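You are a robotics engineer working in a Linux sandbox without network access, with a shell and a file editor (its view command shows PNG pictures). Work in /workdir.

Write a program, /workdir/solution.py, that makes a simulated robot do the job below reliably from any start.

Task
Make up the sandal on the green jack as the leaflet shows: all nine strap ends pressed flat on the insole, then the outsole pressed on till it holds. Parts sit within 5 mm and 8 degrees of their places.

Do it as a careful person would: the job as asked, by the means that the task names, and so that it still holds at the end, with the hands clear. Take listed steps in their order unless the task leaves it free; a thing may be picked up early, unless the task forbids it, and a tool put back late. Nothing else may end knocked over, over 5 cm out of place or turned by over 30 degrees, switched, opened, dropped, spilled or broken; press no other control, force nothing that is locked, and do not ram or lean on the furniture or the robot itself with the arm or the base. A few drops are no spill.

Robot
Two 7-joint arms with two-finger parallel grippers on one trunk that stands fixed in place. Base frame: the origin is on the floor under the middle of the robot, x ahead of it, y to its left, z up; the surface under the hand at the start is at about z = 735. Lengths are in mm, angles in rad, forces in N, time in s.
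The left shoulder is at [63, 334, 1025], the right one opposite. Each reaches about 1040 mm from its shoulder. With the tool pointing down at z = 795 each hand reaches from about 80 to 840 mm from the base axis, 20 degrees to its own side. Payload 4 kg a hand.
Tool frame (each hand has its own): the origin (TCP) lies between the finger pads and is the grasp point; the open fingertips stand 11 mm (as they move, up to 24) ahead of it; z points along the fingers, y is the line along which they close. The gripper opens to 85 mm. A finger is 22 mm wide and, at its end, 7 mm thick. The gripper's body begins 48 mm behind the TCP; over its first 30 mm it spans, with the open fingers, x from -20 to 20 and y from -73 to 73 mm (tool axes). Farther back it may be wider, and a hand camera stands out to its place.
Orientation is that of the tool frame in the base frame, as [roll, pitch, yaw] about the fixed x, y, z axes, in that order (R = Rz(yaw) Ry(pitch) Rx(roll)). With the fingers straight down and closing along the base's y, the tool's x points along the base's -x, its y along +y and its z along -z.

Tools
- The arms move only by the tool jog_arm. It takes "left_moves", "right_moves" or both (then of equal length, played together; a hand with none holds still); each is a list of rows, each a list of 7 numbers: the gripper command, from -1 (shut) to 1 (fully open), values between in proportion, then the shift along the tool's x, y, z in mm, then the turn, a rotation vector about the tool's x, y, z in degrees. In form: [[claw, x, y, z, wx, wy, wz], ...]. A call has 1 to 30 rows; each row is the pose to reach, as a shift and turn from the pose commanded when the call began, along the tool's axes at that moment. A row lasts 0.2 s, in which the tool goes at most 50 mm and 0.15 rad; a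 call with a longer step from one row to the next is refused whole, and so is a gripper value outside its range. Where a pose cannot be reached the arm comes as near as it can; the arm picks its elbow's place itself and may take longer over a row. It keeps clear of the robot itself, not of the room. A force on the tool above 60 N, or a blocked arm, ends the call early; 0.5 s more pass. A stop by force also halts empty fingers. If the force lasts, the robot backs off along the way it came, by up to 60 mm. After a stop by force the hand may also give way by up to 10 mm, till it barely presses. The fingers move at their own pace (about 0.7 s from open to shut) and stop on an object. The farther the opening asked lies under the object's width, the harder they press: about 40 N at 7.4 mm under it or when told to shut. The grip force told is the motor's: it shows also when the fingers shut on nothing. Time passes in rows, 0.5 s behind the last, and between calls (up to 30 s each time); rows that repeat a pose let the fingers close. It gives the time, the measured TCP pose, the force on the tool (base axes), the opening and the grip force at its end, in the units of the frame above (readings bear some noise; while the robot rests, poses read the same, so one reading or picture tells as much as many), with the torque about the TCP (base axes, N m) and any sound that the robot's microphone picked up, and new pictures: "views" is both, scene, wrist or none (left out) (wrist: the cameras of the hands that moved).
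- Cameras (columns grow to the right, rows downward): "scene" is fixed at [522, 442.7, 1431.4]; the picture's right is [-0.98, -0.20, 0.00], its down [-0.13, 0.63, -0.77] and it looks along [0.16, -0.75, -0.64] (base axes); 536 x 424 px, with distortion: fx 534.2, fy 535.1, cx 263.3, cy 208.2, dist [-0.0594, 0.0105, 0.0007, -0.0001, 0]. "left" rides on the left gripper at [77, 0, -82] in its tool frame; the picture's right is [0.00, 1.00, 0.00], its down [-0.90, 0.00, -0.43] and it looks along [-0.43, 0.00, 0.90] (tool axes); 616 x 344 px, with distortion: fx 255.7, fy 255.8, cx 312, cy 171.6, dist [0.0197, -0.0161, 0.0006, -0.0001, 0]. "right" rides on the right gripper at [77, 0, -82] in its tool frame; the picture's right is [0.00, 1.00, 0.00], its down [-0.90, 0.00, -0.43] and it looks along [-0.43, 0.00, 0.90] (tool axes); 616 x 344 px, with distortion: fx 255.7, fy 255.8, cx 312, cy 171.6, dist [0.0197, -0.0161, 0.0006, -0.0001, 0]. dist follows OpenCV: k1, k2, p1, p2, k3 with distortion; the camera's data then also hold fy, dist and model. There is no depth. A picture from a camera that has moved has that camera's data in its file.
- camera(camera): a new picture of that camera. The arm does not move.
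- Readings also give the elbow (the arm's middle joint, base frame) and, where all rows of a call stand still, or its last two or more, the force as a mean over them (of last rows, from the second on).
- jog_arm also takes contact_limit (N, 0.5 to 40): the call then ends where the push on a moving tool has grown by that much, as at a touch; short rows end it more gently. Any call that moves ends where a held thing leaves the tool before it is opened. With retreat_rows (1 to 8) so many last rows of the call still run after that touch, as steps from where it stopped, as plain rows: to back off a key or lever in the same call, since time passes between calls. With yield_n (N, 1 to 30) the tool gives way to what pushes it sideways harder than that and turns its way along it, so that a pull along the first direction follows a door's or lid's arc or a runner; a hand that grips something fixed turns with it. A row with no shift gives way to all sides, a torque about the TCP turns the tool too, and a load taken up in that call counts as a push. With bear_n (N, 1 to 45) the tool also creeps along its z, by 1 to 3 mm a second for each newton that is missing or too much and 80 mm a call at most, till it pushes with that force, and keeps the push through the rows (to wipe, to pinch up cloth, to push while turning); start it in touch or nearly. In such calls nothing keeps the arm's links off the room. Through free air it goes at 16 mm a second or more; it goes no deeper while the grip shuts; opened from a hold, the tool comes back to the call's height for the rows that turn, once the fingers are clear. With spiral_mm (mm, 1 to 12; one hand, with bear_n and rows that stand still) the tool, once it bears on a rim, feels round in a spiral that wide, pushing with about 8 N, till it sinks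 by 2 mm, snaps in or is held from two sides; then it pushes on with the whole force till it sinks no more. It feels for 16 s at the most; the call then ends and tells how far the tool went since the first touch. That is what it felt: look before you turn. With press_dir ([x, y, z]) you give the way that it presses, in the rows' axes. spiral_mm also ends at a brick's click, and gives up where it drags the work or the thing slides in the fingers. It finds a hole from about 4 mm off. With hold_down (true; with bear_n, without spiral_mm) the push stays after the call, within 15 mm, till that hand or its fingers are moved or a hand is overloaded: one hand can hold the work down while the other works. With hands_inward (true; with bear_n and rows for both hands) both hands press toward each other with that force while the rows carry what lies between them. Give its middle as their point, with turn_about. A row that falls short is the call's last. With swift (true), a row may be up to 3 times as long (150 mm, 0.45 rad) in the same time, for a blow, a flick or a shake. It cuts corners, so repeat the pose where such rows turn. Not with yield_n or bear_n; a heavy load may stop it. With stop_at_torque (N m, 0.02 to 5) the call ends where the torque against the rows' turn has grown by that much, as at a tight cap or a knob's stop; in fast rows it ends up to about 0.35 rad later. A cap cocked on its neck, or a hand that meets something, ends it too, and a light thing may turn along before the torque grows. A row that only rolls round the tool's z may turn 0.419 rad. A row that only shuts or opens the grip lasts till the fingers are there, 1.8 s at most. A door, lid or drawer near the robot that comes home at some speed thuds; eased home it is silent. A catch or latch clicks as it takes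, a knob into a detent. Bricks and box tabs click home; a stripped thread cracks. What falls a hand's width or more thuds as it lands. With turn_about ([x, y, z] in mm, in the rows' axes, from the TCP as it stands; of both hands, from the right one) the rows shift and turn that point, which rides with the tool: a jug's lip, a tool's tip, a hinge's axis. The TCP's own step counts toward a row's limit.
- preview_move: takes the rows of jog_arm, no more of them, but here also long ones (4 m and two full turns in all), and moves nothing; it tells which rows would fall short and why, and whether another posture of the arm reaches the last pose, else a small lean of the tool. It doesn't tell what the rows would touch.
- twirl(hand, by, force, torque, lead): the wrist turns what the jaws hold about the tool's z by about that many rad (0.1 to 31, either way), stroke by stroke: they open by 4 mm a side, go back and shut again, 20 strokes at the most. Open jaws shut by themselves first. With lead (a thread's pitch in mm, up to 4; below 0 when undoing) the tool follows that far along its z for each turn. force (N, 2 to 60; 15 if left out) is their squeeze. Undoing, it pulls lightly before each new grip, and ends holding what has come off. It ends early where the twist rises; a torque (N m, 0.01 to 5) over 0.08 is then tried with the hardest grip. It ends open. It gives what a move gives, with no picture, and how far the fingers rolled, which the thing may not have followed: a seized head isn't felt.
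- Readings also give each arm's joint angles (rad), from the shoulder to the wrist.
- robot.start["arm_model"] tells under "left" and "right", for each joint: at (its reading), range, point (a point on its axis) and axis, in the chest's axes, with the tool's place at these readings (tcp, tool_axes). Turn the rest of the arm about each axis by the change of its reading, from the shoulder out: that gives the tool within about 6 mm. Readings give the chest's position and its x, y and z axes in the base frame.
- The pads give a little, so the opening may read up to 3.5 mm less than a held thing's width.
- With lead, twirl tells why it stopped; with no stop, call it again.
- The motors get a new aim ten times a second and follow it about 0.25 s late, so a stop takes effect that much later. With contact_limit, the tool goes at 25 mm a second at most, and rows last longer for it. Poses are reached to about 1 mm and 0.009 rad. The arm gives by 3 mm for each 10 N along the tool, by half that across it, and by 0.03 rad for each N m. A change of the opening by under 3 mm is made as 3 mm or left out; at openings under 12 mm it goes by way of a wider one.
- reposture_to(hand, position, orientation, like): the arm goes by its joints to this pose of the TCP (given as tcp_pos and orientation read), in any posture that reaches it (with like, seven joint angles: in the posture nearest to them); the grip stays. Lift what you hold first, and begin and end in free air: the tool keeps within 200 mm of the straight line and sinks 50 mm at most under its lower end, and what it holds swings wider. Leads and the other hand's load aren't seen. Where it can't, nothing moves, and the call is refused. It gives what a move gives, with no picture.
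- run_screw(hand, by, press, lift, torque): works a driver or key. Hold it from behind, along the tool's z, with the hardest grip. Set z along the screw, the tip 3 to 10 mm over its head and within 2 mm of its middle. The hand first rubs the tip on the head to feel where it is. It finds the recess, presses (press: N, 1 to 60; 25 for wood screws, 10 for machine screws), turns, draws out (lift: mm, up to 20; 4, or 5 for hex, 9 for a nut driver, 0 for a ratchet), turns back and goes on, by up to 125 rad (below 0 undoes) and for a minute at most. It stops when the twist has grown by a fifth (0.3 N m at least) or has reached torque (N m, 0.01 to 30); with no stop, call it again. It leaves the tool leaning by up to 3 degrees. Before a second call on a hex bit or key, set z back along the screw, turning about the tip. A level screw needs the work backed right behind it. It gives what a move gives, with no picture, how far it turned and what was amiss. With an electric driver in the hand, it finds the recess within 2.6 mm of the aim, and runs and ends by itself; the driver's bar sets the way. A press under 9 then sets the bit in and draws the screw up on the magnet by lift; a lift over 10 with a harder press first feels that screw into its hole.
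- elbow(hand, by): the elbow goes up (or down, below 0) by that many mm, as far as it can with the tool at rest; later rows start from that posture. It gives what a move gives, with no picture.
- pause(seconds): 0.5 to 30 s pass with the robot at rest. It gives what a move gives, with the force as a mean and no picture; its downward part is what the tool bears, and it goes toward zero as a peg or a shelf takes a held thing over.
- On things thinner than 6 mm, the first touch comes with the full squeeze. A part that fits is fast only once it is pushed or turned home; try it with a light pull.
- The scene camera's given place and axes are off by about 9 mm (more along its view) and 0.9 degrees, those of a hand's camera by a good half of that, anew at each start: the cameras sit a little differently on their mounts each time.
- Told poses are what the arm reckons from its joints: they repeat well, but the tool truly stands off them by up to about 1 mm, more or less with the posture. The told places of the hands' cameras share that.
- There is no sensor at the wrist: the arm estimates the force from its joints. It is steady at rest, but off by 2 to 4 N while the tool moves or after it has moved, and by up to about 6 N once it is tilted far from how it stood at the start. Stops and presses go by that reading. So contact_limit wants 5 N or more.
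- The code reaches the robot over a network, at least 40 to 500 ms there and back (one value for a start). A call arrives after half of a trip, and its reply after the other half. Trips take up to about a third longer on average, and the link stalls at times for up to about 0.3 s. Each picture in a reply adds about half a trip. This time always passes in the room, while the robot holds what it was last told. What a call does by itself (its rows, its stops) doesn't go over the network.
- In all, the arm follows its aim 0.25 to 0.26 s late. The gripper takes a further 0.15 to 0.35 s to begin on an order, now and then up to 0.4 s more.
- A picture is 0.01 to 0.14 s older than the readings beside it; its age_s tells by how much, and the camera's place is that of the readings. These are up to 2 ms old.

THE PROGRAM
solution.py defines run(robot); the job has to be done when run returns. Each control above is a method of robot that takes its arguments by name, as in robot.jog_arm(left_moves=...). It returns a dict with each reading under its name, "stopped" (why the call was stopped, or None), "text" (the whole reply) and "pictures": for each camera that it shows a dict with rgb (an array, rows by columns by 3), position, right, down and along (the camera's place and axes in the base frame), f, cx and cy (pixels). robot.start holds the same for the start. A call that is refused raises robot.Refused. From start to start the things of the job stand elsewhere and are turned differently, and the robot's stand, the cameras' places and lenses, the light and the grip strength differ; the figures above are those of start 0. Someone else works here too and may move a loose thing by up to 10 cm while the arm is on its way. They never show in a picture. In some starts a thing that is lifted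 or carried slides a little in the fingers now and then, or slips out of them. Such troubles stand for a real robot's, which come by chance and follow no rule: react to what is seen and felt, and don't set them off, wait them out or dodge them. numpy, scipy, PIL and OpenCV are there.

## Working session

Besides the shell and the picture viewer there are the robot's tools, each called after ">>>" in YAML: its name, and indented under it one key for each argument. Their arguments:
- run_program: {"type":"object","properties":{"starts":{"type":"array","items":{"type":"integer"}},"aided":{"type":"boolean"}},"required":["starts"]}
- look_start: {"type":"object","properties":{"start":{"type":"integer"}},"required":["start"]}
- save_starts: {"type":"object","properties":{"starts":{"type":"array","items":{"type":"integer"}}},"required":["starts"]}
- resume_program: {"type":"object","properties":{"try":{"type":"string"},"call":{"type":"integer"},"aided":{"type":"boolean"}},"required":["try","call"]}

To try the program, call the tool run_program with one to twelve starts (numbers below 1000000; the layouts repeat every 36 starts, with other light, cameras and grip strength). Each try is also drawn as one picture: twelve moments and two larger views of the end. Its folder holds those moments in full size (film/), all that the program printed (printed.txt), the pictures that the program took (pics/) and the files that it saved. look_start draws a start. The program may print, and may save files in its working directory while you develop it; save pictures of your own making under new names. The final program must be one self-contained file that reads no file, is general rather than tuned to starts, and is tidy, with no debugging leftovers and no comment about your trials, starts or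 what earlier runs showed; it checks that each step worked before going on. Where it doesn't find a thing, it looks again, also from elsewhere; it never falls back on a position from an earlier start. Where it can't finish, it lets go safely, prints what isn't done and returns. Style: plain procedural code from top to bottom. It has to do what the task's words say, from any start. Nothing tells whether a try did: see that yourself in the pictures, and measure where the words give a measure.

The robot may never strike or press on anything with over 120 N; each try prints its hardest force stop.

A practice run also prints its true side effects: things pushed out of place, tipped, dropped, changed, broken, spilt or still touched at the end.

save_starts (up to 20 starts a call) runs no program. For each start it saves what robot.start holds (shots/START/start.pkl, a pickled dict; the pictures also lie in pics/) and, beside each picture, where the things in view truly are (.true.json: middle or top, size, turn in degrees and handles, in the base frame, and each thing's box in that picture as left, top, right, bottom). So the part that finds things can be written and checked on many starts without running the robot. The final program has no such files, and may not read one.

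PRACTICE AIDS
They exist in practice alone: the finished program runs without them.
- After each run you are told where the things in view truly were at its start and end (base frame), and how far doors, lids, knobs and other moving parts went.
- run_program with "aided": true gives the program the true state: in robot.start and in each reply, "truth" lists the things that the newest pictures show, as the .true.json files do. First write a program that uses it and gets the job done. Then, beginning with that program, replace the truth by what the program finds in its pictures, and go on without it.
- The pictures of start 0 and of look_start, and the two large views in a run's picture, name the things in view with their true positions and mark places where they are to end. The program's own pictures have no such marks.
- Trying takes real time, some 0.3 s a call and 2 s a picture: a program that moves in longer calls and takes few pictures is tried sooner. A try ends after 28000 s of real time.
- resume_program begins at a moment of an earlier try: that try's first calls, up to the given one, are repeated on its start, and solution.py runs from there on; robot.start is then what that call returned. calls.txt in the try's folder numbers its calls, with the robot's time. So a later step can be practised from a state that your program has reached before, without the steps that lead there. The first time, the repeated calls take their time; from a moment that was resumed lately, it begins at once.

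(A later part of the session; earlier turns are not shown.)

View /workdir/runs/046_start3024/film.png

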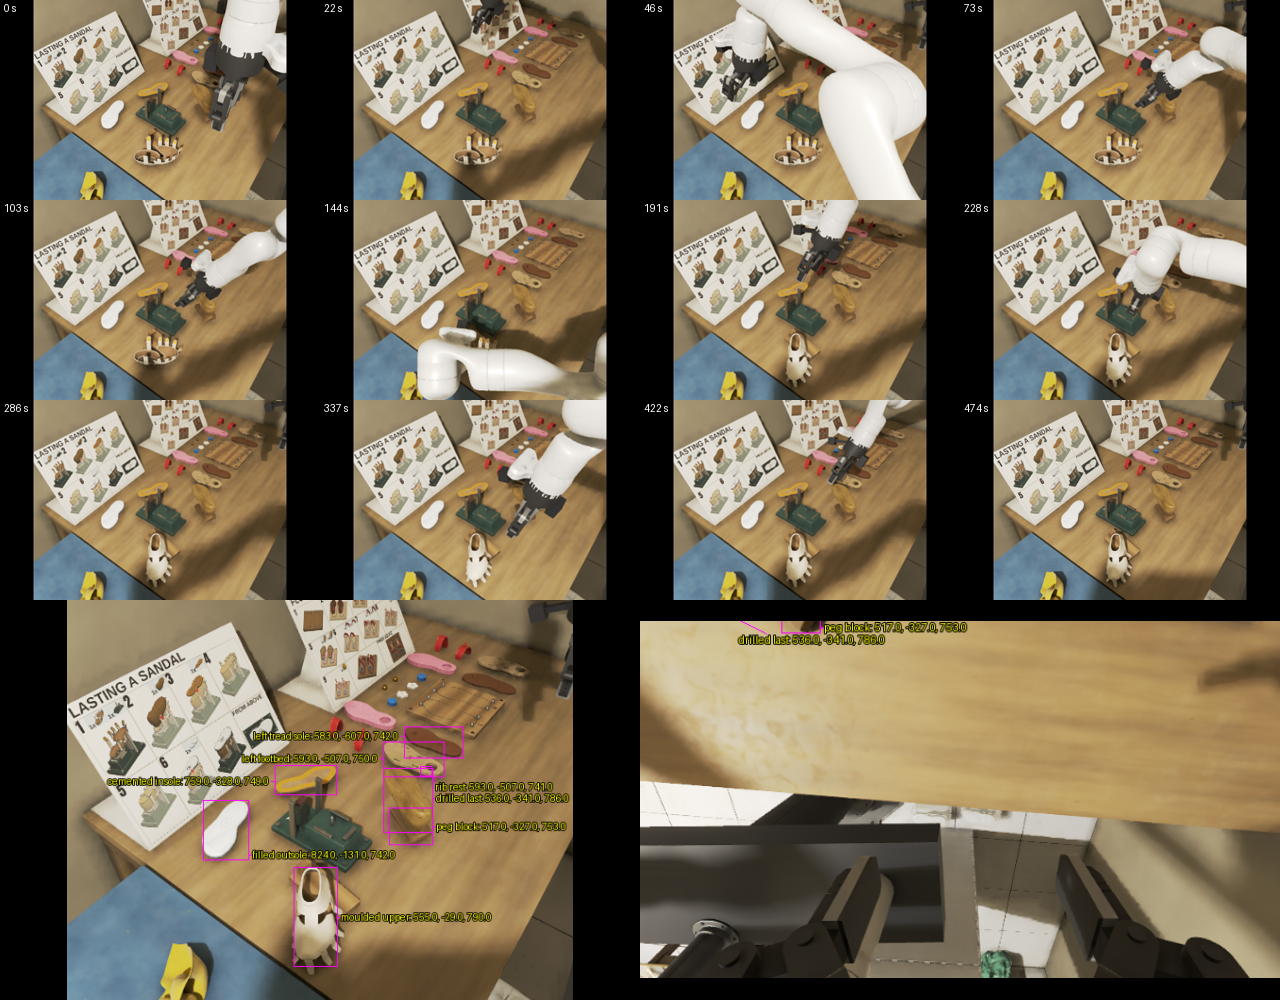

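View /workdir/runs/046_start3028/film.png

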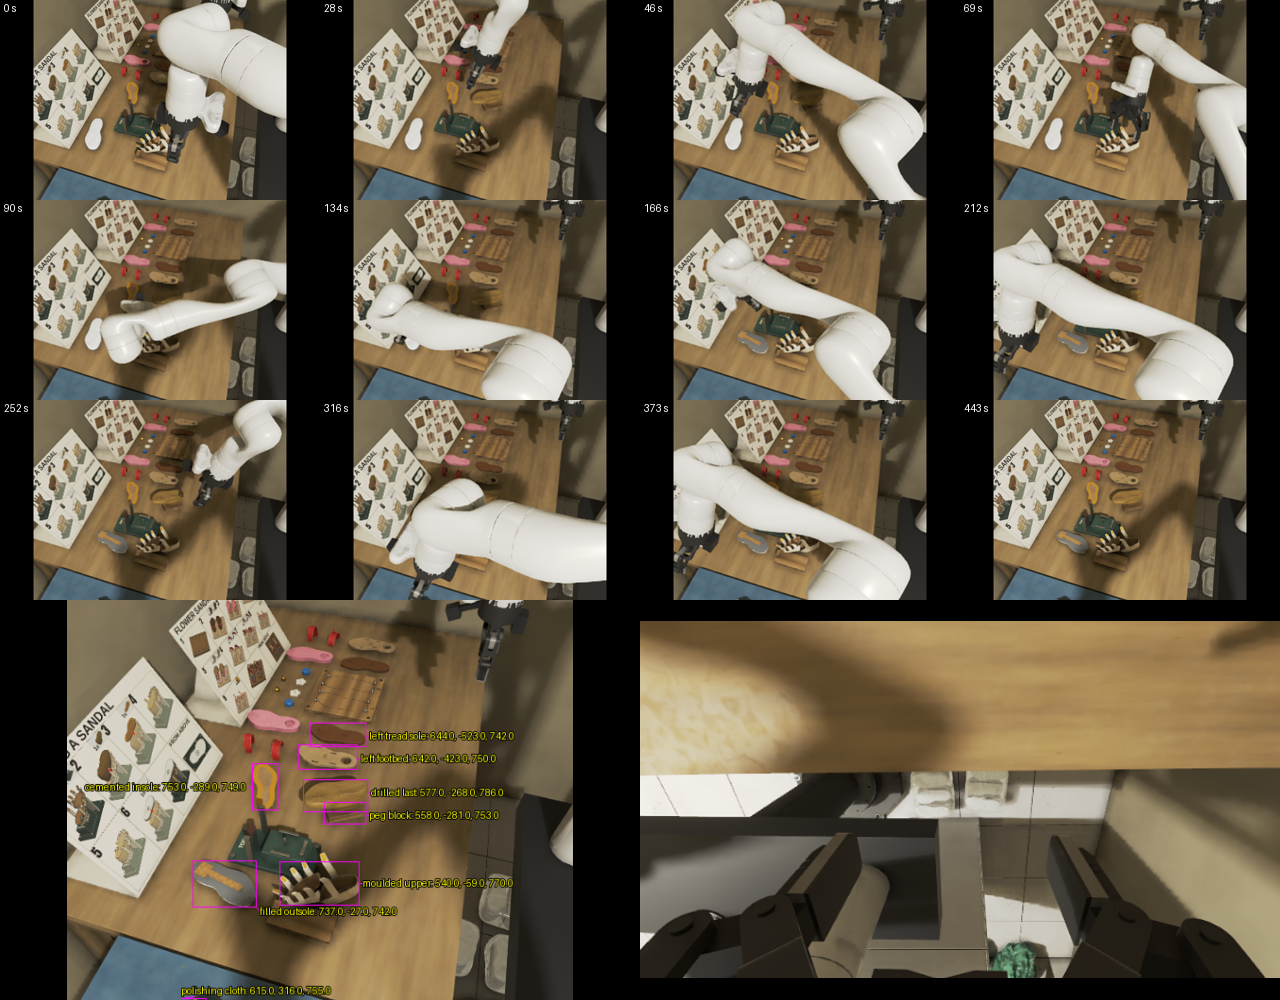

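```bash
cd /workdir && cat p/c_see.py p/f_find.py
```

```text
# ------------------------------------------------------------------------------ seeing

def camera_pose(picture):
    pose = frame(picture["position"])
    axes = np.c_[picture["right"], picture["down"], picture["along"]]
    pose[:3, :3] = Rotation.from_matrix(axes).as_matrix()
    return pose


def make_view(hand, picture, gap):
    lens = np.array([[picture["f"], 0, picture["cx"]], [0, picture.get("fy", picture["f"]), picture["cy"]], [0, 0, 1]])
    size = picture["rgb"].shape[1::-1]
    maps = cv2.initUndistortRectifyMap(lens, np.array(picture.get("dist", np.zeros(5))), None, lens, size, cv2.CV_32FC1)
    tone = cv2.GaussianBlur(12 * np.sqrt(picture["rgb"].astype(np.float32) + 4), (0, 0), 0.6)
    tone = cv2.remap(tone, *maps, cv2.INTER_CUBIC, borderMode=cv2.BORDER_REPLICATE)
    told = camera_pose(picture)
    return dict(hand=hand, lens=lens, tone=tone, told=told, tool=told @ inv(world["mount"][hand]), gap=gap)


def eye_of(view):
    return view["told"] @ world["mount_error"][view["hand"]]


def project(view, points):
    """Pixels of points in the base frame, and the points in the camera's frame."""
    local = carry(inv(eye_of(view)), points)
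    depth = np.maximum(local[..., 2:], 1.0)
    return local[..., :2] / depth * view["lens"][[0, 1], [0, 1]] + view["lens"][:2, 2], local


def fingertip(gap):
    """How far the fingertips stand ahead of the TCP at an opening."""
    return np.interp(gap, [0, 14, 27, 42, 60, 72, 85], [24.0, 23.9, 23.2, 21.6, 18.6, 15.6, 11.4])


def finger_boxes(gap):
    """Each finger's pad, its back and its link, as boxes in the tool frame."""
    y, z = gap / 2, fingertip(gap)
    boxes = [(-11, 11, y, y + 7.5, z - 38, z), (-8, 8, y + 2, y + 12, z - 45, z - 4),
             (-14, 14, y + 1, y + 32, z - 70, z - 39)]
    return boxes + [(x0, x1, -y1, -y0, z0, z1) for x0, x1, y0, y1, z0, z1 in boxes]


def open_pixels(view):
    """The pixels that no finger covers."""
    key = world["mount_error"][view["hand"]].tobytes()
    if view.get("key") != key:
        free = np.zeros(view["tone"].shape[:2], np.uint8)
        free[3:-3, 3:-3] = 1
        for box in finger_boxes(view["gap"]):
            corners = np.stack(np.meshgrid(box[:2], box[2:4], box[4:]), -1).reshape(-1, 3)
            hull = cv2.convexHull(project(view, carry(view["tool"], corners))[0].astype(np.int32))
            cv2.fillConvexPoly(free, hull, 0)
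        view.update(key=key, free=cv2.erode(free, np.ones((7, 7), np.uint8)))
    return view["free"]


def sample(image, pixels, method=cv2.INTER_LINEAR):
    pixels = np.asarray(pixels, np.float32)
    if pixels.ndim == 2:
        return sample(image, pixels[None], method)[0] if len(pixels) else image[0, :0]
    return cv2.remap(image, pixels, None, method, borderMode=cv2.BORDER_CONSTANT)


def in_sight(points, eye, things):
    """Which points the eye sees past the things, given as (shape, pose)."""
    seen, toward = np.ones(len(points), bool), unit(eye - points)
    steps = np.r_[np.arange(2.6, 90, 1.1), np.arange(90, 150, 2.0)].astype(np.float32)[:, None]
    for shape, pose in things:
        rays = carry(inv(pose), np.c_[points, toward][seen]).astype(np.float32)
        starts = rays[:, None, :3] + (0.5 - shape["corner"]).astype(np.float32)
        cells = (starts + rays[:, None, 3:] * steps).astype(np.int32)
        index = np.ravel_multi_index(tuple(np.moveaxis(cells, -1, 0)), shape["grid"].shape, mode="clip")
        seen[seen] = ~shape["grid"].ravel()[index].any(1)
    return seen


def edges_seen(shape, pose, eye, others=()):
    """The shape's edges and outline as an eye sees them, in the shape's own frame."""
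    skin, local = shape["skin"], carry(inv(pose), eye)
    facing = (skin[..., 3:] * (local - skin[..., :3])).sum(2)
    turning = facing[:, 0] * facing[:, 1] < 0
    share = abs(facing[turning, ::-1]) / abs(facing[turning]).sum(1, keepdims=True)
    rim = (skin[turning] * share[..., None]).sum(1)
    edges = np.vstack([shape["edges"], np.c_[rim[:, :3], unit(np.cross(rim[:, 3:], local - rim[:, :3]))]])
    return edges[in_sight(carry(pose, edges[:, :3]), eye, [(shape, pose), *others])]


def edge_field(tone, blur):
    """Edge strength and direction; the angle is doubled, so both senses count alike."""
    dx, dy = [cv2.Sobel(tone, cv2.CV_32F, *order, scale=1 / 8) for order in ((1, 0), (0, 1))]
    field = np.dstack([(dx * dx - dy * dy).sum(2), 2 * (dx * dy).sum(2)])
    field /= (dx * dx + dy * dy).sum(2)[..., None] + 12
    return cv2.GaussianBlur(field, (0, 0), blur)


def edge_pixels(view, edges, masked=True):
    """Which edges show in the view, with their pixels and normals there."""
    pixels, local = project(view, edges[:, :3])
    along = project(view, edges[:, :3] + edges[:, 3:])[0] - pixels
    shown = (local[:, 2] > 30) & (norm(along, axis=1) * local[:, 2] > 0.25 * view["lens"][0, 0])
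    free = open_pixels(view) if masked else np.ones(view["tone"].shape[:2], np.uint8)
    shown &= sample(free, pixels, cv2.INTER_NEAREST) > 0
    return shown, pixels[shown], unit(along[shown, ::-1] * (1, -1))


def doubled(normals):
    return np.c_[normals[:, 0] ** 2 - normals[:, 1] ** 2, 2 * normals[:, 0] * normals[:, 1]]


def best_shift(view, pixels, normals, reach):
    """The shift of at most reach pixels that lays the edges best on the picture's."""
    steps = np.arange(-reach, reach + 0.1, 1.5)
    shifts = np.stack(np.meshgrid(steps, steps), -1).reshape(-1, 2)
    if "field" not in view:
        view["field"] = edge_field(view["tone"], 1.3)
    score = (sample(view["field"], pixels + shifts[:, None]) * doubled(normals)).sum((1, 2))
    return shifts[(score * (1 - 0.1 * norm(shifts, axis=1) / reach)).argmax()]


def nearest_edges(view, pixels, normals, reach):
    """For each pixel the offset along its normal to an edge of the picture, and a weight."""
    steps = np.arange(-reach - 1, reach + 1.01, 0.5)
    lines = pixels[:, None] + normals[:, None] * steps[:, None]
    sideways = normals[:, None, ::-1] * (1, -1)
    profile = sum(sample(view["tone"], lines + k * sideways, cv2.INTER_CUBIC) for k in (-1.2, 0, 1.2)) / 3
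    slope = norm(profile[:, 2:] - profile[:, :-2], axis=2)
    before, here, after, steps = slope[:, :-2], slope[:, 1:-1], slope[:, 2:], steps[2:-2]
    score = np.where((here >= before) & (here > after), np.minimum(here, 25), 0) * np.exp(-(steps / reach) ** 2)
    best = np.arange(len(pixels)), score.argmax(1)
    bend = np.minimum(before[best] - 2 * here[best] + after[best], -1e-6)
    weight = np.clip((here[best] - 1.5) / 8, 0, 1) * (score[best] > 0)
    return np.where(weight > 0, steps[best[1]] + 0.25 * (before[best] - after[best]) / bend, 0), weight


def edge_equations(view, edges, reach, shift=0, masked=True):
    """Offsets (pixels) from edges in the base frame to the picture's, their weights, and
    how each offset answers to a move of its point, in the base frame."""
    shown, pixels, normals = edge_pixels(view, edges, masked)
    if len(pixels) < 8:
        return np.zeros(len(edges), bool), np.zeros(0), np.zeros(0), np.zeros((0, 3))
    start = best_shift(view, pixels, normals, shift) if shift else np.zeros(2)
    offset, weight = nearest_edges(view, pixels + start, normals, reach)
    weight /= 1 + (offset / max(0.5, reach / 3)) ** 2
    local = project(view, edges[shown, :3])[1]
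    pull = normals * view["lens"][[0, 1], [0, 1]] / local[:, 2:]
    pull = np.c_[pull, -(pull * local[:, :2]).sum(1) / local[:, 2]]
    return shown, offset + normals @ start, weight, pull @ eye_of(view)[:3, :3].T


def twist_rows(points, pull, pose):
    """How the offsets answer to a small shift and turn of the points, along the axes of pose."""
    return np.c_[pull @ pose[:3, :3], np.radians(np.cross(points - pose[:3, 3], pull)) @ pose[:3, :3]]


def white_balance(views):
    """The gains that take a camera's colour cast out, judged by the hand's grey finger pads."""
    pads = list(product(range(-5, 9, 2), (-42.6, 42.6), range(-20, 1, 2)))
    tones = np.vstack([sample(view["tone"], project(view, carry(view["tool"], pads))[0]) for view in views])
    cast = np.log(np.median(tones, 0) / PAD_TINT)
    cast -= cast.mean()
    cast -= np.clip(cast, -0.02, 0.02)
    return np.exp(cast.max() - cast)


def colour_share(view, colour, pixels):
    """How well pixels suit a colour, from 0 to 1, whatever the light's strength."""
    tone = np.clip(sample(view["tone"], pixels) * world["gains"][view["hand"]], 20, 193)
    red, green, blue = np.moveaxis(2 * np.log(tone), -1, 0)
    warm, lemon = red - green, green - blue
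    fits = {"green": np.minimum(0.02 - warm, lemon + 0.15) / 0.08,
            "yellow": np.minimum(lemon - 0.55, 0.6 - warm) / 0.15,
            "white": np.minimum(0.52 - abs(red - blue), 0.22 - abs(warm)) / 0.12,
            "pale": np.minimum(0.85 - abs(red - blue), warm + 0.08) / 0.15,
            "wood": np.minimum(lemon - 0.15, 0.55 - warm) / 0.1}
    return np.clip(fits[colour], 0, 1)


def colours_at(view, colour, points):
    """How well the points that show in the view suit the colour."""
    pixels = project(view, points)[0]
    return colour_share(view, colour, pixels)[sample(open_pixels(view), pixels, cv2.INTER_NEAREST) > 0]


def edge_hits(view, edges):
    """How well the picture bears out each of the edges that show in it, from 0 to 1."""
    _, pixels, normals = edge_pixels(view, edges)
    if len(pixels) < 4:
        return np.zeros(0)
    if "sharp" not in view:
        view["sharp"] = edge_field(view["tone"], 0.6)
    offset, weight = nearest_edges(view, pixels, normals, 2)
    aligned = (unit(sample(view["sharp"], pixels)) * doubled(normals)).sum(1)
    return np.minimum(3 * weight, 1) * np.exp(-(offset / 1.2) ** 2) * np.clip(aligned, 0, 1)


def agreement(shape, poses, views, others=()):
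    """How well the pictures bear out the shape, each at its own pose, from 0 to 1."""
    hits, colours = [], []
    for pose, view in zip(poses, views):
        eye, spots = eye_of(view)[:3, 3], carry(pose, shape["spots"])
        hits.append(edge_hits(view, carry(pose, edges_seen(shape, pose, eye, others))))
        colours.append(colours_at(view, shape["colour"], spots[in_sight(spots, eye, others)]))
    hits, colours = np.hstack(hits), np.hstack(colours)
    tint = min(1.0, 0.2 + 1.6 * colours.mean()) if len(colours) else 1.0
    return hits.sum() / (len(hits) + 20) * tint


FREE = (20, 20, 20, 20, 20, 20)
LEVEL = (20, 20, 0.01, 0.005, 0.005, 20)
COARSE = (6, 6, 4, 4, 3, 3, 2, 2, 1.5)
FINE = (3, 3, 2, 2, 1.5, 1.5)


def refine(shape, pose, views, slack, reaches, others=(), shift=0):
    """Moves the pose till the shape's edges lie on the pictures' edges; returns the agreement
    and the pose. slack tells how far it may go along and about its own axes. Each view has
    a little play, as the arm stands slightly off its told pose."""
    stiffness = np.diag(1 / np.square([*slack, *[0.4] * 3 * len(views)]))
    gone = np.zeros(len(stiffness))
    plays = 6 + np.arange(3 * len(views)).reshape(-1, 3)
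    for k, reach in enumerate(reaches):
        if k % 3 == 0:
            seen = [edges_seen(shape, pose, eye_of(view)[:3, 3], others) for view in views]
        left, right = stiffness.copy(), -stiffness @ gone
        for view, edges, play in zip(views, seen, plays):
            edges, own = carry(frame(gone[play]) @ pose, edges), np.r_[:6, play]
            shown, offset, weight, pull = edge_equations(view, edges, reach, shift if k == 0 else 0)
            rows = np.c_[twist_rows(edges[shown, :3], pull, pose), pull]
            left[np.ix_(own, own)] += rows.T * weight @ rows
            right[own] += rows.T * weight @ offset
        step = np.linalg.solve(left, right)
        gone += step
        pose = pose @ twist(step[:3], step[3:6])
    return agreement(shape, [frame(gone[play]) @ pose for play in plays], views, others), pose


def hunt(shape, views, lies, middle, reach, cell, count):
    """Likely poses of the shape within reach (x, y) of middle, at any yaw, in any of the
    lies (poses without x, y and yaw). The pictures are laid onto a stack of level planes,
    where the edges that all views agree on add up."""
    half = np.ceil(np.divide(reach, cell)).astype(int)
    rim, layer = int(100 / cell), 2 * cell
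    xs, ys = [middle[k] + cell * np.arange(-half[k] - rim, half[k] + rim + 1) for k in (0, 1)]
    ground = np.stack(np.meshgrid(xs, ys), -1)
    templates = []
    for lie in lies:
        edges = carry(lie, edges_seen(shape, lie, lie[:3, 3] + (0, 0, 400)))
        edges = edges[abs(edges[:, 5]) < 0.75]
        templates.append(edges[::1 + len(edges) // 220])
    heights = np.concatenate([edges[:, 2] for edges in templates])
    bins = np.arange(8) * np.pi / 4
    planes = np.zeros((round(np.ptp(heights) / layer) + 1, 8, len(ys), len(xs)), np.int8)
    for k in np.unique(np.round((heights - heights.min()) / layer).astype(int)):
        points = np.dstack([ground, np.full(ground.shape[:2], heights.min() + k * layer)])
        total, votes = 0, 0.7
        for view in views:
            pixels, local = project(view, points)
            free = cv2.erode(sample(open_pixels(view), pixels, cv2.INTER_NEAREST), np.ones((3, 3), np.uint8))
            weight = free * unit(local)[..., 2].astype(np.float32)
            total = total + edge_field(sample(view["tone"], pixels), 0.5) * weight[..., None]
            votes = votes + weight
        total = total / votes[..., None]
        total = total - cv2.GaussianBlur(total, (0, 0), 2)
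        planes[k] = np.moveaxis(total @ [np.cos(bins), np.sin(bins)] * 100, -1, 0)
    windows = np.lib.stride_tricks.sliding_window_view(planes, (2 * half[1] + 1, 2 * half[0] + 1), (2, 3))
    found = []
    for lie, template in zip(lies, templates):
        level = np.round((template[:, 2] - heights.min()) / layer).astype(int)
        for yaw in np.arange(0, 360, 2 * cell):
            turn = frame(angles=(0, 0, yaw))
            edges = carry(turn, template)
            direction = np.round(np.arctan2(edges[:, 3], -edges[:, 4]) * 8 / np.pi).astype(int) % 8
            column, row = (np.round(edges[:, :2] / cell).astype(int) + rim).T
            score = windows[level, direction, row, column].sum(0, dtype=np.int16) / (len(edges) + 20)
            for _ in range(3):
                row, column = np.unravel_index(score.argmax(), score.shape)
                found.append((score[row, column], xs[column + rim], ys[row + rim], turn @ lie))
                score[max(0, row - 8):row + 9, max(0, column - 8):column + 9] = -1
    poses = []
    for _, x, y, pose in sorted(found, key=lambda hit: -hit[0])[:1500]:
        pose = frame((x, y, 0)) @ pose
        if not any(norm(pose[:3, 3] - known[:3, 3]) < 10 and apart(pose, known)[1] < 20 for known in poses):
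            poses.append(pose)
        if len(poses) == count:
            break
    return poses


def finger_edges(view):
    """Edges of the hand's wide open fingers in the base frame."""
    lines = [line(*np.multiply(ends, (1, side, 1)), 1.5) for ends, side in product(FINGER_LINES, (-1, 1))]
    return carry(view["tool"], np.vstack(lines))


def blend(views):
    """Views of one hand laid over each other, so that only its own fingers stay sharp."""
    first = {key: views[0][key] for key in ("hand", "lens", "told", "tool", "gap")}
    return dict(first, tone=np.mean([view["tone"] for view in views], 0))


def calibrate_roughly(hand, views):
    """Takes the camera's shift on its mount and its colour cast from how the hand's own fingers look."""
    world["mount_error"][hand] = np.eye(4)
    view = blend(views)
    edges = finger_edges(view)
    shown, _, normals = edge_pixels(view, edges, masked=False)
    shifts = np.array(list(product(range(-15, 16), range(-15, 16), range(-32, 33, 2))))
    pixels = project(view, edges[shown, :3] - (shifts @ eye_of(view)[:3, :3].T)[:, None])[0]
    scores = (sample(edge_field(view["tone"], 1.3), pixels) * doubled(normals)).sum((1, 2))
    world["mount_error"][hand] = frame(shifts[scores.argmax()])
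    world["gains"][hand] = white_balance(views)


def calibrate(hand, jack, views, blended):
    """Fits the jack's pose and the way the hand's camera sits on its mount, from views of
    the jack and from the fingers in a blend of views."""
    shape, gone = world["shapes"]["jack"], np.zeros(12)
    gone[6:9] = world["mount_error"][hand][:3, 3]
    for reach, shift in [(4, 20), (4, 14), (4, 8), (4, 0), (3, 0), (3, 0), (2, 0), (2, 0), (1.5, 0), (1.5, 0)]:
        stiffness = np.diag(1 / np.square([*LEVEL, 4, 4, 8, *[0.02 if shift > 10 else 0.3] * 3]))
        left, right = stiffness.copy(), -stiffness @ gone
        sets = [(view, carry(jack, edges_seen(shape, jack, eye_of(view)[:3, 3])), True) for view in views]
        sets += [(blended, finger_edges(blended), False)] * 3
        for view, edges, on_jack in sets:
            shown, offset, weight, pull = edge_equations(view, edges, reach, shift * on_jack, on_jack)
            points = edges[shown, :3]
            rows = np.c_[twist_rows(points, pull, jack) * on_jack, -twist_rows(points, pull, eye_of(view))]
            left += rows.T * weight @ rows
            right += rows.T * weight @ offset
        step = np.linalg.solve(left, right)
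        gone += step
        jack = jack @ twist(step[:3], step[3:6])
        world["mount_error"][hand] = twist(gone[6:9], gone[9:])
    return jack


# ----------------------------------------------------------------------------- finding

AREA = (660, -100), (330, 440)  # the middle of the table's part that is searched, and how far round it
# The agreement that makes a best match count. From CERTAIN times that, no other is looked for.
SURE, CERTAIN = {"jack": 0.4, "upper": 0.35, "last": 0.42, "insole": 0.44, "outsole": 0.48}, 1.45
# How things may lie: roll, pitch, and the height of their lowest point over the table.
LIES = {"jack": [(0, 0, 0)],
        "upper": [(0, 0, 1), (0, 0, 13), (-66, 4, 2), (-45, 15, 2), (-24, 28, 2), (0, 32, 2), (0, 16, 2),
                  (24, 28, 2), (45, 22, 2), (64, 10, 2)],
        "last": [(0, 0, 20), (0, 35, 0), *product((0, 38, -38, 57, -57, 76, -76, 95, -95, 180), (-16, -2, 14), [0])],
        "insole": [(0, 0, 12), (0, 0, 0)], "outsole": [(0, 0, 0)]}


def lies_of(name):
    turns = [(frame(angles=(roll, pitch, 0)), height) for roll, pitch, height in LIES[name]]
    return [raised(turn, TABLE + height - 1 - carry(turn, world["shapes"][name]["hull"])[:, 2].min())
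            for turn, height in turns]


def survey(count):
    """Views of the whole table. Each survey looks from other places than the one before."""
    shift, roll = [(0, 0), (50, 12), (-50, -12)][count % 3]
    views = []
    for hand, outer, inner in (("right", -400, -160), ("left", 200, -40)):
        park(other(hand))
        for x, y in [(x, outer) for x in (490, 650, 810)] + [(x, inner) for x in (810, 650, 490)]:
            views.append(look(hand, (x, y + shift, TABLE), 380, (roll, 0, 0)))
    return views


def best_of(matches):
    return max(matches, key=lambda match: match[0])


def search(name, views, middle, reach, cell, lies):
    """The best match of a thing in the views, with its agreement."""
    shape, found = world["shapes"][name], []
    for pose in hunt(shape, views, lies, middle, reach, cell, 6 + 2 * len(lies)):
        near = sorted(views, key=lambda view: -unit(project(view, pose[:3, 3])[1])[2])[:4]
        if name == "jack":
            found.append(refine(shape, pose, near, LEVEL, COARSE, shift=8))
        else:
            found.append(refine(shape, pose, near, FREE, FINE))
    return best_of(found)


def find_jack():
    """Finds the jack, sets both hand cameras right on it, and finds the parts roughly."""
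    for count in range(3):
        views = survey(count)
        own = {hand: [view for view in views if view["hand"] == hand] for hand in HANDS}
        for hand in HANDS:
            calibrate_roughly(hand, own[hand])
        rough, jacks, scores = search("jack", views, *AREA, 3, lies_of("jack"))[1], {}, []
        for hand in HANDS:
            park(other(hand))
            close = [look(hand, carry(rough, (0, 0, 40)), 235, angles)
                     for angles in ((0, 0, 0), (0, -25, -80), (0, -25, 80), (0, -20, 0))]
            jacks[hand] = calibrate(hand, rough, close, blend(close + own[hand]))
            scores.append(agreement(world["shapes"]["jack"], [jacks[hand]] * len(close), close))
        if min(scores) > SURE["jack"] and apart(*jacks.values())[0] < 5:
            world.update(jack=jacks, survey=views)
            world["poses"]["jack"] = jacks["right"]
            for name in ORDER:
                world["poses"][name] = search(name, views, *AREA, 3, lies_of(name))[1]
            return
    raise RuntimeError("the jack was not found")


def bare_place(views, things):
    """The plainest patch of table top that is in easy reach and away from the things."""
    points = np.stack(np.meshgrid(np.arange(270, 860, 3), np.arange(-400, 400, 3), [TABLE]), -1)[:, :, 0]
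    clutter, votes = 0.3, 0.3
    for view in views:
        pixels = project(view, points)[0]
        edges = norm(edge_field(sample(view["tone"], pixels), 0.5), axis=2)
        free = cv2.erode(sample(open_pixels(view), pixels, cv2.INTER_NEAREST), np.ones((5, 5), np.uint8))
        clutter = clutter + free * (edges + 1 - colour_share(view, "wood", pixels))
        votes = votes + free
    clutter = np.pad((clutter / votes)[2:-2, 2:-2], 2, constant_values=3)
    cost = cv2.blur(clutter ** 4, (70, 44)).clip(0) ** 0.25 + (norm(points[..., :2] - (550, 0), axis=2) / 900) ** 2
    for _, pose in things:
        cost += np.maximum(0, 1 - norm(points[..., :2] - pose[:2, 3], axis=2) / 180)
    return frame(points.reshape(-1, 3)[cost.argmin()])


def see_with(hand):
    """Shifts all that has been seen to where this hand's camera sees it."""
    change = world["jack"][hand] @ inv(world["poses"]["jack"])
    world["poses"] = {name: change @ pose for name, pose in world["poses"].items()}


def close_views(hand, pose, distance=235, swing=0):
    park(other(hand))
    return [look(hand, pose[:3, 3], distance, (roll, 0, swing)) for roll in (-25, 25, 0)]


def grounded(name, pose):
    """A sole that is seen at the table's own height lies level on it."""
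    height = TABLE - world["shapes"][name]["hull"][:, 2].min()
    return raised(flattened(pose), height) if name in SOLES and pose[2, 3] < height + 2.5 else pose


def measure(name, pose, views):
    """A thing's pose near a guess, with its agreement."""
    shape, others = world["shapes"][name], things_but(name)
    return best_of([refine(shape, pose, views, FREE, reaches, others) for reaches in (FINE, COARSE)])


def locate(name, hand):
    """Measures a part from close by. Where it is not at its last known place, looks round
    that place, and then over the whole table. Returns the views that showed it."""
    for count, swing in enumerate((0, 0, 35, -35, 0), 1):
        see_with(hand)
        guess = world["poses"][name]
        views = close_views(hand, guess, swing=swing)
        score, pose = measure(name, guess, views)
        if score < CERTAIN * SURE[name]:
            found = search(name, views, guess[:2, 3], (130, 130), 2, lies_of(name) + [frame((0, 0, guess[2, 3]))])[1]
            score, pose = best_of([(score, pose), measure(name, found, views)])
        if score > SURE[name] and apart(pose, guess)[0] < 40:
            world["poses"][name] = grounded(name, pose)
            return views
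        if score < SURE[name]:
            score, pose = best_of([(score, pose), search(name, survey(count), *AREA, 3, lies_of(name))])
        if score > 0.7 * SURE[name] and apart(pose, guess)[0] > 10:
            world["poses"][name] = pose
            hand = hand_for(name)
    raise RuntimeError(f"the {name} was not found")
```

```bash
cd /workdir && ls runs/046_start3024 runs/046_start3024/pics | head -80; sed -n 60,110p runs/046_start3024/calls.txt | cut -c1-220
```

```text
runs/046_start3024:
calls.txt
film
film.png
pics
printed.txt
solution.py

runs/046_start3024/pics:
000_left.json
000_left.png
000_right.json
000_right.png
000_scene.json
000_scene.png
007_right.json
007_right.png
009_right.json
009_right.png
012_right.json
012_right.png
014_right.json
014_right.png
017_right.json
017_right.png
019_right.json
019_right.png
023_left.json
023_left.png
026_left.json
026_left.png
028_left.json
028_left.png
031_left.json
031_left.png
033_left.json
033_left.png
035_left.json
035_left.png
038_left.json
038_left.png
040_left.json
040_left.png
044_left.json
044_left.png
047_left.json
047_left.png
051_right.json
051_right.png
054_right.json
054_right.png
058_right.json
058_right.png
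061_right.json
061_right.png
064_right.json
064_right.png
066_right.json
066_right.png
068_right.json
068_right.png
071_right.json
071_right.png
079_right.json
079_right.png
088_right.json
088_right.png
090_right.json
090_right.png
092_right.json
092_right.png
095_right.json
095_right.png
097_right.json
097_right.png
099_right.json
099_right.png
101_right.json
101_right.png
104_right.json
60 145.9 s jog_arm
61 148.0 s jog_arm
62 148.2 s camera
63 150.8 s jog_arm
64 157.1 s jog_arm
65 158.7 s jog_arm
66 160.8 s jog_arm
67 162.2 s jog_arm
68 166.7 s jog_arm
69 166.9 s camera
70 170.7 s jog_arm
71 170.9 s camera
72 173.4 s jog_arm
73 173.6 s camera
74 179.3 s jog_arm
75 179.4 s camera
76 182.4 s jog_arm
77 182.6 s camera
78 185.2 s jog_arm
79 185.3 s camera
80 188.5 s jog_arm
81 188.7 s camera
82 191.2 s jog_arm
83 191.4 s camera
84 194.0 s jog_arm
85 194.2 s camera
86 198.2 s jog_arm
87 201.5 s jog_arm
88 201.7 s camera
89 203.9 s jog_arm
90 204.0 s camera
91 206.6 s jog_arm
92 206.8 s camera
93 209.3 s jog_arm
94 209.5 s camera
95 211.7 s jog_arm
96 211.9 s camera
97 214.4 s jog_arm
98 214.6 s camera
99 224.2 s jog_arm
100 227.9 s jog_arm
101 228.1 s camera
102 231.9 s jog_arm
103 232.0 s camera
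104 235.0 s jog_arm
105 235.2 s camera
106 241.0 s jog_arm
107 241.1 s camera
108 243.8 s jog_arm
109 243.9 s camera
110 246.1 s jog_arm
```

```bash
cd /workdir && cat p/e_plan.py; cat hook.py; cat lg.sh g.sh; cat resume.py
```

```text
# ---------------------------------------------------------------------------- planning
# A grasp tells the tool's pose in a part's frame as it is taken, and as it is held once the pads have turned
# the part straight; also the openings on the way in and out, the widest one of a sound hold, and how awkward it is.
# A plan is a grasp with the hand that makes it and the seat that the part goes to.

SOLES = ("insole", "outsole")
ORDER = ("upper", "last", *SOLES)
SEATS = {"upper": frame((6.9, -2.0, 84.4)), "last": frame((5.8, 0, 81.5)),
         "insole": frame((5.8, 0, 115.2)), "outsole": frame((5.8, 0, 125.5))}  # on the jack
PIN, LEAFLET = (-25, 0, 0), 218  # the jack's pin, and how far behind the jack the leaflet leans back
# Width between the pads, and the openings on the way in, to let go, and to hold.
JAWS = {"upper": (14.2, 25, 25, 0), "last": (45.9, 64, 56, 0), "insole": (43.5, 60, 54, 0), "outsole": (46, 74, 74, 40)}


def flattened(pose):
    return frame((*pose[:2, 3], 0), (0, 0, np.degrees(np.arctan2(pose[1, 0], pose[0, 0]))))


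def seat_of(name):
    """Where a part belongs. The insole turns with the upper about the pin, and the outsole goes where the
    insole is. Both go midway between the heel straps, whose tips barely admit the outsole's filler."""
    jack = world["poses"]["jack"]
    seat = jack @ SEATS[name]
    if name not in SOLES:
        return seat
    if name == "insole":
        yaw = np.clip(turn_of(inv(jack) @ world["poses"]["upper"])[2], -4, 4)
        seat = jack @ frame(PIN, (0, 0, yaw)) @ inv(frame(PIN)) @ SEATS[name]
    else:
        seat = raised(flattened(world["poses"]["insole"]), seat[2, 3])
    straps = carry(inv(seat) @ world["poses"]["upper"], [strap_axes(strap)[0] for strap in STRAPS[7:]])
    return seat @ frame((0, np.clip(straps[:, 1].mean(), -2, 2), 0))


def side_grasp(x, y, z, width, angles, flip):
    """The tool across a part's width, with the point (x, y, z) midway between the pads' lowest corners."""
    roll, pitch, yaw = angles
    pose = frame(angles=(roll, 0, yaw)) @ frame(angles=(0, pitch, 0)) @ pointing_down((0, 0, 0), 180 + flip)
    pad = carry(pose, box_fill(-11, 11, -0.7, 0.7, fingertip(width) - 12, fingertip(width) + 0.7))
    low = pad[pad[:, 2] < pad[:, 2].min() + 6]
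    return frame((x - low[:, 0].mean(), y - low[:, 1].mean(), z - low[:, 2].min())) @ pose


def righting_grasps():
    """Grasps for a last that has fallen over, from all round its heel: each with its roll, the fingertips'
    y and z, and the width there. Taken askew, the last rolls a little between the pads."""
    square = [(90, 4, 0, 63), (-90, -5.5, 0, 63), (180, -1, 22, 48)]
    askew = [[(46 * side, -0.8, z, 60), (28 * side, -0.8, 15, 52)] for side in (-1, 1) for z in (4.5, 7)]
    for sections, pitch, flip in product([*zip(square, square), *askew], range(-60, 61, 15), (0, 180)):
        taken, held = [frame((-30, y, z), (roll, 0, 0)) @ side_grasp(0, 0, 0, width, (0, pitch, 0), flip)
                       for roll, y, z, width in sections]
        opening = sections[0][3] + 12
        yield dict(taken=taken, held=held, opening=opening, release=opening, widest=sections[1][3] + 5,
                   cost=7 + (pitch / 30) ** 2 + flip / 120)


def grasps(name):
    width, opening, release = JAWS[name][:3]
    usual = dict(opening=opening, release=release, widest=release - 5)
    if name == "last":
        yield from righting_grasps()
    if name == "upper":  # by the two edges of a heel strap
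        for (strap, side), tilt, flip in product(zip(STRAPS[7:], (-1, 1)), range(0, 81, 10), (0, 180)):
            pose = frame((*strap[:2], 18), (-tilt * side, 0, 0)) @ pointing_down((0, 0, 17), 90 * side + flip)
            yield dict(usual, taken=pose, held=pose, cost=abs(tilt - 30) / 20 + flip / 120)
        return
    rolls = [0] if name == "last" else range(-6, 7, 3)
    yaws = {"last": [0], "insole": range(-30, 31, 6), "outsole": range(-18, 19, 6)}[name]
    for roll, pitch, yaw, flip in product(rolls, range(-50, 41, 10), yaws, (0, 180)):
        askew, straight = abs(yaw) > 6, np.clip(yaw, -6, 6)
        x, y, z = {"last": (-48, -1.5, 13 - 0.08 * abs(pitch)),
                   "insole": (-48 + 4 * askew, -1.3, -3.2 - 0.38 * abs(roll) - 0.04 * abs(pitch) - 2.5 * askew),
                   "outsole": (-22, -0.6 - 0.25 * straight, -5.5 + 0.35 * abs(roll))}[name]
        taken = side_grasp(x + 0.45 * abs(yaw - straight), y, z, width, (roll, pitch, yaw), flip)
        held = side_grasp(x, y, z, width, (roll, pitch, straight), flip)
        yield dict(usual, taken=taken, held=held, opening=min(85, opening + 0.45 * abs(yaw)),
                   cost=(roll / 3) ** 2 + ((pitch + 10) / 25) ** 2 + (yaw / 11) ** 2 + flip / 120)


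def drawn_off(pose, distance):
    """The tool's pose drawn off what is between its jaws, as nearly upward as the jaws allow."""
    return frame(distance * unit((0, 0, 1) - pose[2, 1] * pose[:3, 1])) @ pose


def clearance(points, things):
    least = ROOM
    for shape, pose in things:
        cells = (carry(inv(pose), points) + 0.5 - shape["corner"]).astype(int)
        index = np.ravel_multi_index(cells.T, shape["grid"].shape, mode="clip")
        least = min(least, shape["distance"].ravel()[index].min())
    return least


def things_but(*names):
    """The jack and the parts that have been seen, as (shape, pose)."""
    return [(world["shapes"][name], pose) for name, pose in world["poses"].items() if name not in names]


def risk(name, pose, grasp, opening):
    """How near the hand comes to other things as it takes or leaves a part at a pose."""
    hull = hand_hull(opening)
    points = np.vstack([carry(drawn_off(pose @ grasp, back), hull) for back in (0, 12, 25, 45)])
    room = min(clearance(points, things_but(name)), 2 + clearance(points, [(world["shapes"][name], pose)]))
    if room < 2.5 or points[:, 2].min() < TABLE - 1:
        return np.inf
    beyond = (carry(inv(world["poses"]["jack"]), points) @ (1, 0, -0.3)).max() - LEAFLET
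    return (max(0, 7 - room) / 2.5) ** 2 + max(0, beyond / 5) ** 2


def easiest(plans):
    return min(plans, key=lambda plan: plan["cost"])


def plan_for(name, seat, favoured=None):
    """The plan that brings a part from where it is to a seat with most ease; without a hand
    where there is none. Grasps like those that have failed count as harder."""
    pose, ways, options = world["poses"][name], world["grasps"][name], []
    taken, held = [np.array([way[key] for way in ways]) for key in ("taken", "held")]
    costs = np.array([way["cost"] for way in ways])
    for failed in world["failed"][name]:
        costs += 3 * np.exp(-norm(turn_of(inv(failed) @ taken), axis=1) / 20)
    stations = np.stack([pose @ taken, raised(pose, 45) @ taken, seat @ held, raised(seat, 60) @ held], 1)
    for hand in HANDS:
        totals = costs + strain(hand, stations).max(1) - 2 * (hand == favoured)
        options += [(cost, hand, k) for k, cost in enumerate(totals)]
    best = dict(cost=np.inf, hand=None)
    for cost, hand, k in sorted(options):
        if cost >= best["cost"]:
            break
        cost += risk(name, pose, taken[k], ways[k]["opening"])
        if cost < best["cost"]:
            cost += risk(name, seat, held[k], ways[k]["release"])
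        best = easiest([best, dict(ways[k], cost=cost, hand=hand, seat=seat)])
    return best


def hand_for(name):
    return plan_for(name, world["poses"]["jack"] @ SEATS[name])["hand"] or HANDS[int(world["poses"][name][1, 3] < -50)]




# ===== practice hook =====
import pickle, sys, traceback, time, copy
np.set_printoptions(precision=1, suppress=True, linewidth=200)
LOG = dict(calls=[], events=[], n=0, truth={})
NAMES = dict(upper='moulded upper', last='drilled last', insole='cemented insole', outsole='filled outsole')
ORD = 'first second third fourth fifth sixth seventh eighth ninth'.split()
TXT = open('log.txt', 'w')
def six(M): return np.r_[M[:3, 3], Rotation.from_matrix(M[:3, :3]).as_euler('xyz', degrees=True)]
def say(*a): print(LOG['n'], '%.0fs' % world['reading']['time'], *a, file=TXT, flush=True)
def where():
    return '/'.join(f.name for f in traceback.extract_stack() if f.name in globals() and f.name not in ('run', 'where', 'move', '_run'))
class Spy:
    def __init__(s, r): s.r = r; s.start = r.start; s.Refused = r.Refused
    def __getattr__(s, k):
        def f(**kw):
            try: r = getattr(s.r, k)(**kw)
            except s.Refused as e: say('REFUSED', k, e); raise
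            LOG['n'] += 1
            if r.get('truth'):
                LOG['truth'] = {t['name']: t for t in r['truth']}
            e = dict(n=LOG['n'], kind=k, where=where(), kw={a: b for a, b in kw.items()}, reply={a: b for a, b in r.items() if a not in ('pictures', 'truth')})
            if r.get('pictures'):
                e['pics'] = {h: dict(p, rgb=cv2.imencode('.png', p['rgb'])[1]) for h, p in r['pictures'].items()}
                e['truth'] = LOG['truth']; e['reading'] = {a: b for a, b in world['reading'].items() if a not in ('pictures', 'truth')}
                e['world'] = copy.deepcopy({a: world[a] for a in ('mount', 'mount_error', 'jack', 'poses', 'held', 'grip', 'gains') if a in world})
            LOG['calls'].append(e)
            if k == 'jog_arm':
                h = 'left' if 'left_moves' in kw else 'right'
                if r['stopped'] or r.get('sound') or 'bear_n' in kw: say('  ', e['where'], h, 'stop:', (r['stopped'] or '')[11:80], 'sound:', r.get('sound'), 'F', r[h + '_force'], 'at', r[h + '_tcp_pos'], 'gap', r[h + '_finger_gap'])
            return r
        return f
def true_pose(n, T=None):
    T = T or LOG['truth']
    if NAMES[n] not in T: return None
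    t = T[NAMES[n]]; M = frame(t['centre'], (0, 0, t['yaw']))
    if n == 'upper':
        A = [(0, 0, 0)]; B = [t['centre']]
        for o, s in zip(ORD, STRAPS):
            if o + ' strap end' in T: A.append((s[0], s[1], 34.5)); B.append(T[o + ' strap end']['pivot'])
        if len(A) > 3:
            A, B = np.array(A), np.array(B); M[:3, :3] = Rotation.align_vectors(B - B.mean(0), A - A.mean(0))[0].as_matrix(); M[:3, 3] = B.mean(0) - M[:3, :3] @ A.mean(0)
    return M
def err(n, P):
    T = true_pose(n)
    return '' if T is None else f"err {six(inv(T) @ P)} tilt {LOG['truth'][NAMES[n]]['tilt']}"
def rel(P): return six(inv(world['poses']['jack']) @ P)
def state():
    return ' '.join(f"{n[0]}{rel(true_pose(n))[[0, 1, 2, 5]]}" for n in ORDER if true_pose(n) is not None and norm(rel(true_pose(n))[:2]) < 40) + ' ' + str([LOG['truth'].get(o + ' strap end', {}).get('now') for o in ORD])
def wrap(name, after):
    g = globals()[name]
    def w(*a, **k):
        r = g(*a, **k)
        try: after(r, *a, **k)
        except Exception: say('hook', traceback.format_exc())
        return r
    globals()[name] = w
_agreement = agreement
def agreement(*a, **k):
    LOG['score'] = _agreement(*a, **k); return LOG['score']
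wrap('search', lambda r, n, *a: say('search', n, '%.2f' % r[0], six(r[1]), err(n, r[1]) if n != 'jack' else ''))
wrap('measure', lambda r, n, *a: say('measure', n, '%.2f' % r[0], 'rel', rel(r[1]), err(n, r[1])))
wrap('calibrate', lambda r, h, *a: say('calibrate', h, six(r)[[0, 1, 5]], six(world['mount_error'][h])))
def desc(g):
    G = g['taken']; return 'roll %.0f pitch %.0f yaw %.0f flip %d cost %.1f' % (np.degrees(np.arcsin(G[2,1])), np.degrees(np.arctan(G[2,0]/G[2,2])), np.degrees(np.arctan(-G[0,1]/(G[1,1]+1e-9))), G[0,0]<0, g['cost'])
wrap('put_back', lambda r, *a: say('PUT BACK'))
wrap('stopover', lambda r, *a: say('stopover', r['hand'], r['hand'] and (six(r['seat']), desc(r))))
wrap('grip', lambda r, n, g, *a: say('grip', n, g['hand'], r, 'score %.2f' % LOG['score'], 'gap', gap_of(g['hand']), world['reading'][g['hand'] + '_grasp_force'], desc(g)))
wrap('look_at_held', lambda r, h: say('held', r, '%.2f' % LOG.get('best', 0), 'gap', gap_of(h), 'rel', rel(tool(h) @ world['held'][h][1]), err(world['held'][h][0], tool(h) @ world['held'][h][1])))
wrap('lay', lambda r, *a: say('lay', r))
wrap('slide', lambda r, *a: say('slid'))
wrap('place', lambda r, n, *a: say('PLACED', n, state()))
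wrap('presser', lambda r, *a: say('presser', r[0], six(r[1])[3:]))
wrap('fold', lambda r, h, st, s, d: (not r or d != .5) and say('fold', STRAPS.index(s), d, r))
def _flat(r, s, views):
    t = LOG['truth'].get(ORD[STRAPS.index(s)] + ' strap end', {}).get('now')
    if t is not None and (abs(t) < 10) != r: say('WRONG FLAT', STRAPS.index(s), r, t)
wrap('lies_flat', _flat)
wrap('fold_ends', lambda r, *a: say('FOLDED', state()))
wrap('outsole_holds', lambda r, *a: say('HOLDS', r, state()))
wrap('best_of', lambda r, *a: LOG.update(best=r[0]))
_run = run
def run(robot):
    try: _run(Spy(robot))
    finally:
        say('END', state() if 'jack' in world['poses'] else '', 'cpu', time.process_time())
        pickle.dump(LOG['calls'], open('calls.pkl', 'wb'))
#!/bin/bash
# short log: only the unusual
for d in /workdir/runs/$1_start*; do echo "== $(basename $d) $(cat $d/printed.txt | tail -1 | cut -c1-120)"; python3 - $d <<'P'
import sys,re
L=open(sys.argv[1]+'/log.txt').read().split('\n')
out=[]
for l in L:
    w=l.split()
    if len(w)<3: continue
    k=w[2]
    if k=='grip': out.append(f"{w[0]}:{w[3][0]}{w[4][0]}{'+' if w[5]=='True' else '-FAIL'}")
    elif k=='held':
        if w[3]!='True' or float(w[4])<.45: out.append(f"held{w[3][0]}{w[4]}")
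    elif k=='lay' and w[3]=='False': out.append('LAYFAIL')
    elif k in('slid','PUT','stopover','WRONG','REFUSED','hook'): out.append(k)
    elif k=='fold': out.append(f'f{w[3]}@{w[4]}')
    elif k=='HOLDS': out.append('HOLDS'+w[3])
    elif k=='measure' and float(w[4])<.3: out.append(f'{w[0]}:low-{w[3][0]}')
    elif 'stop:' in l and 'force on the tool changed' not in l and 'stop:  sound' not in l: out.append(f"{w[0]}:STOP({l.split('): ')[1][:24] if '): ' in l else l})")
    elif k=='END': out.append(re.sub(r'\s+',' ',re.sub(r'\[(0\.2|None|, )*\]','',l.split('cpu')[0])))
print(' '.join(out))
P
done
#!/bin/bash
./f.sh $1 ${2:-0} ${3:-9999} | grep -v -e ' search ' -e presser -e ' lay True' | sed 's/\[125.0[0-9., ]*\]//; s/\[\(0.[12]\|None\)\(, \(0.[12]\|None\)\)*\]//' | cut -c1-165
import sys,pickle,glob,base64,zlib
r,n=sys.argv[1],int(sys.argv[2])
C=pickle.load(open(glob.glob(f'runs/{r}*/calls.pkl')[0],'rb'))
e=[e for e in C if 'pics' in e and e['n']<=n][-1]; W=e['world']
W['arm']=pickle.load(open('shots/0/start.pkl','rb'))['arm_model']
for c in C:
    if c['n']<=n:
        for h in('left','right'):
            if h+'_moves' in c['kw']: W['grip'][h]=c['kw'][h+'_moves'][-1][0]
print(f'''
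import base64
def begin(robot):
    world.update(pickle.loads(base64.b64decode({base64.b64encode(pickle.dumps(W))!r})))
    world.update(robot=robot, reading=robot.start, chest=np.array([0,0,1024.8])); LOG['n']={n}
    world["shapes"] = dict(jack=jack_shape(), upper=upper_shape(), last=last_shape(), insole=insole_shape(), outsole=outsole_shape())
    world.update(grasps={{name: list(grasps(name)) for name in ORDER}}, failed={{name: [] for name in ORDER}})
    world["reading"]=robot.pause(seconds=.5)
''')
```

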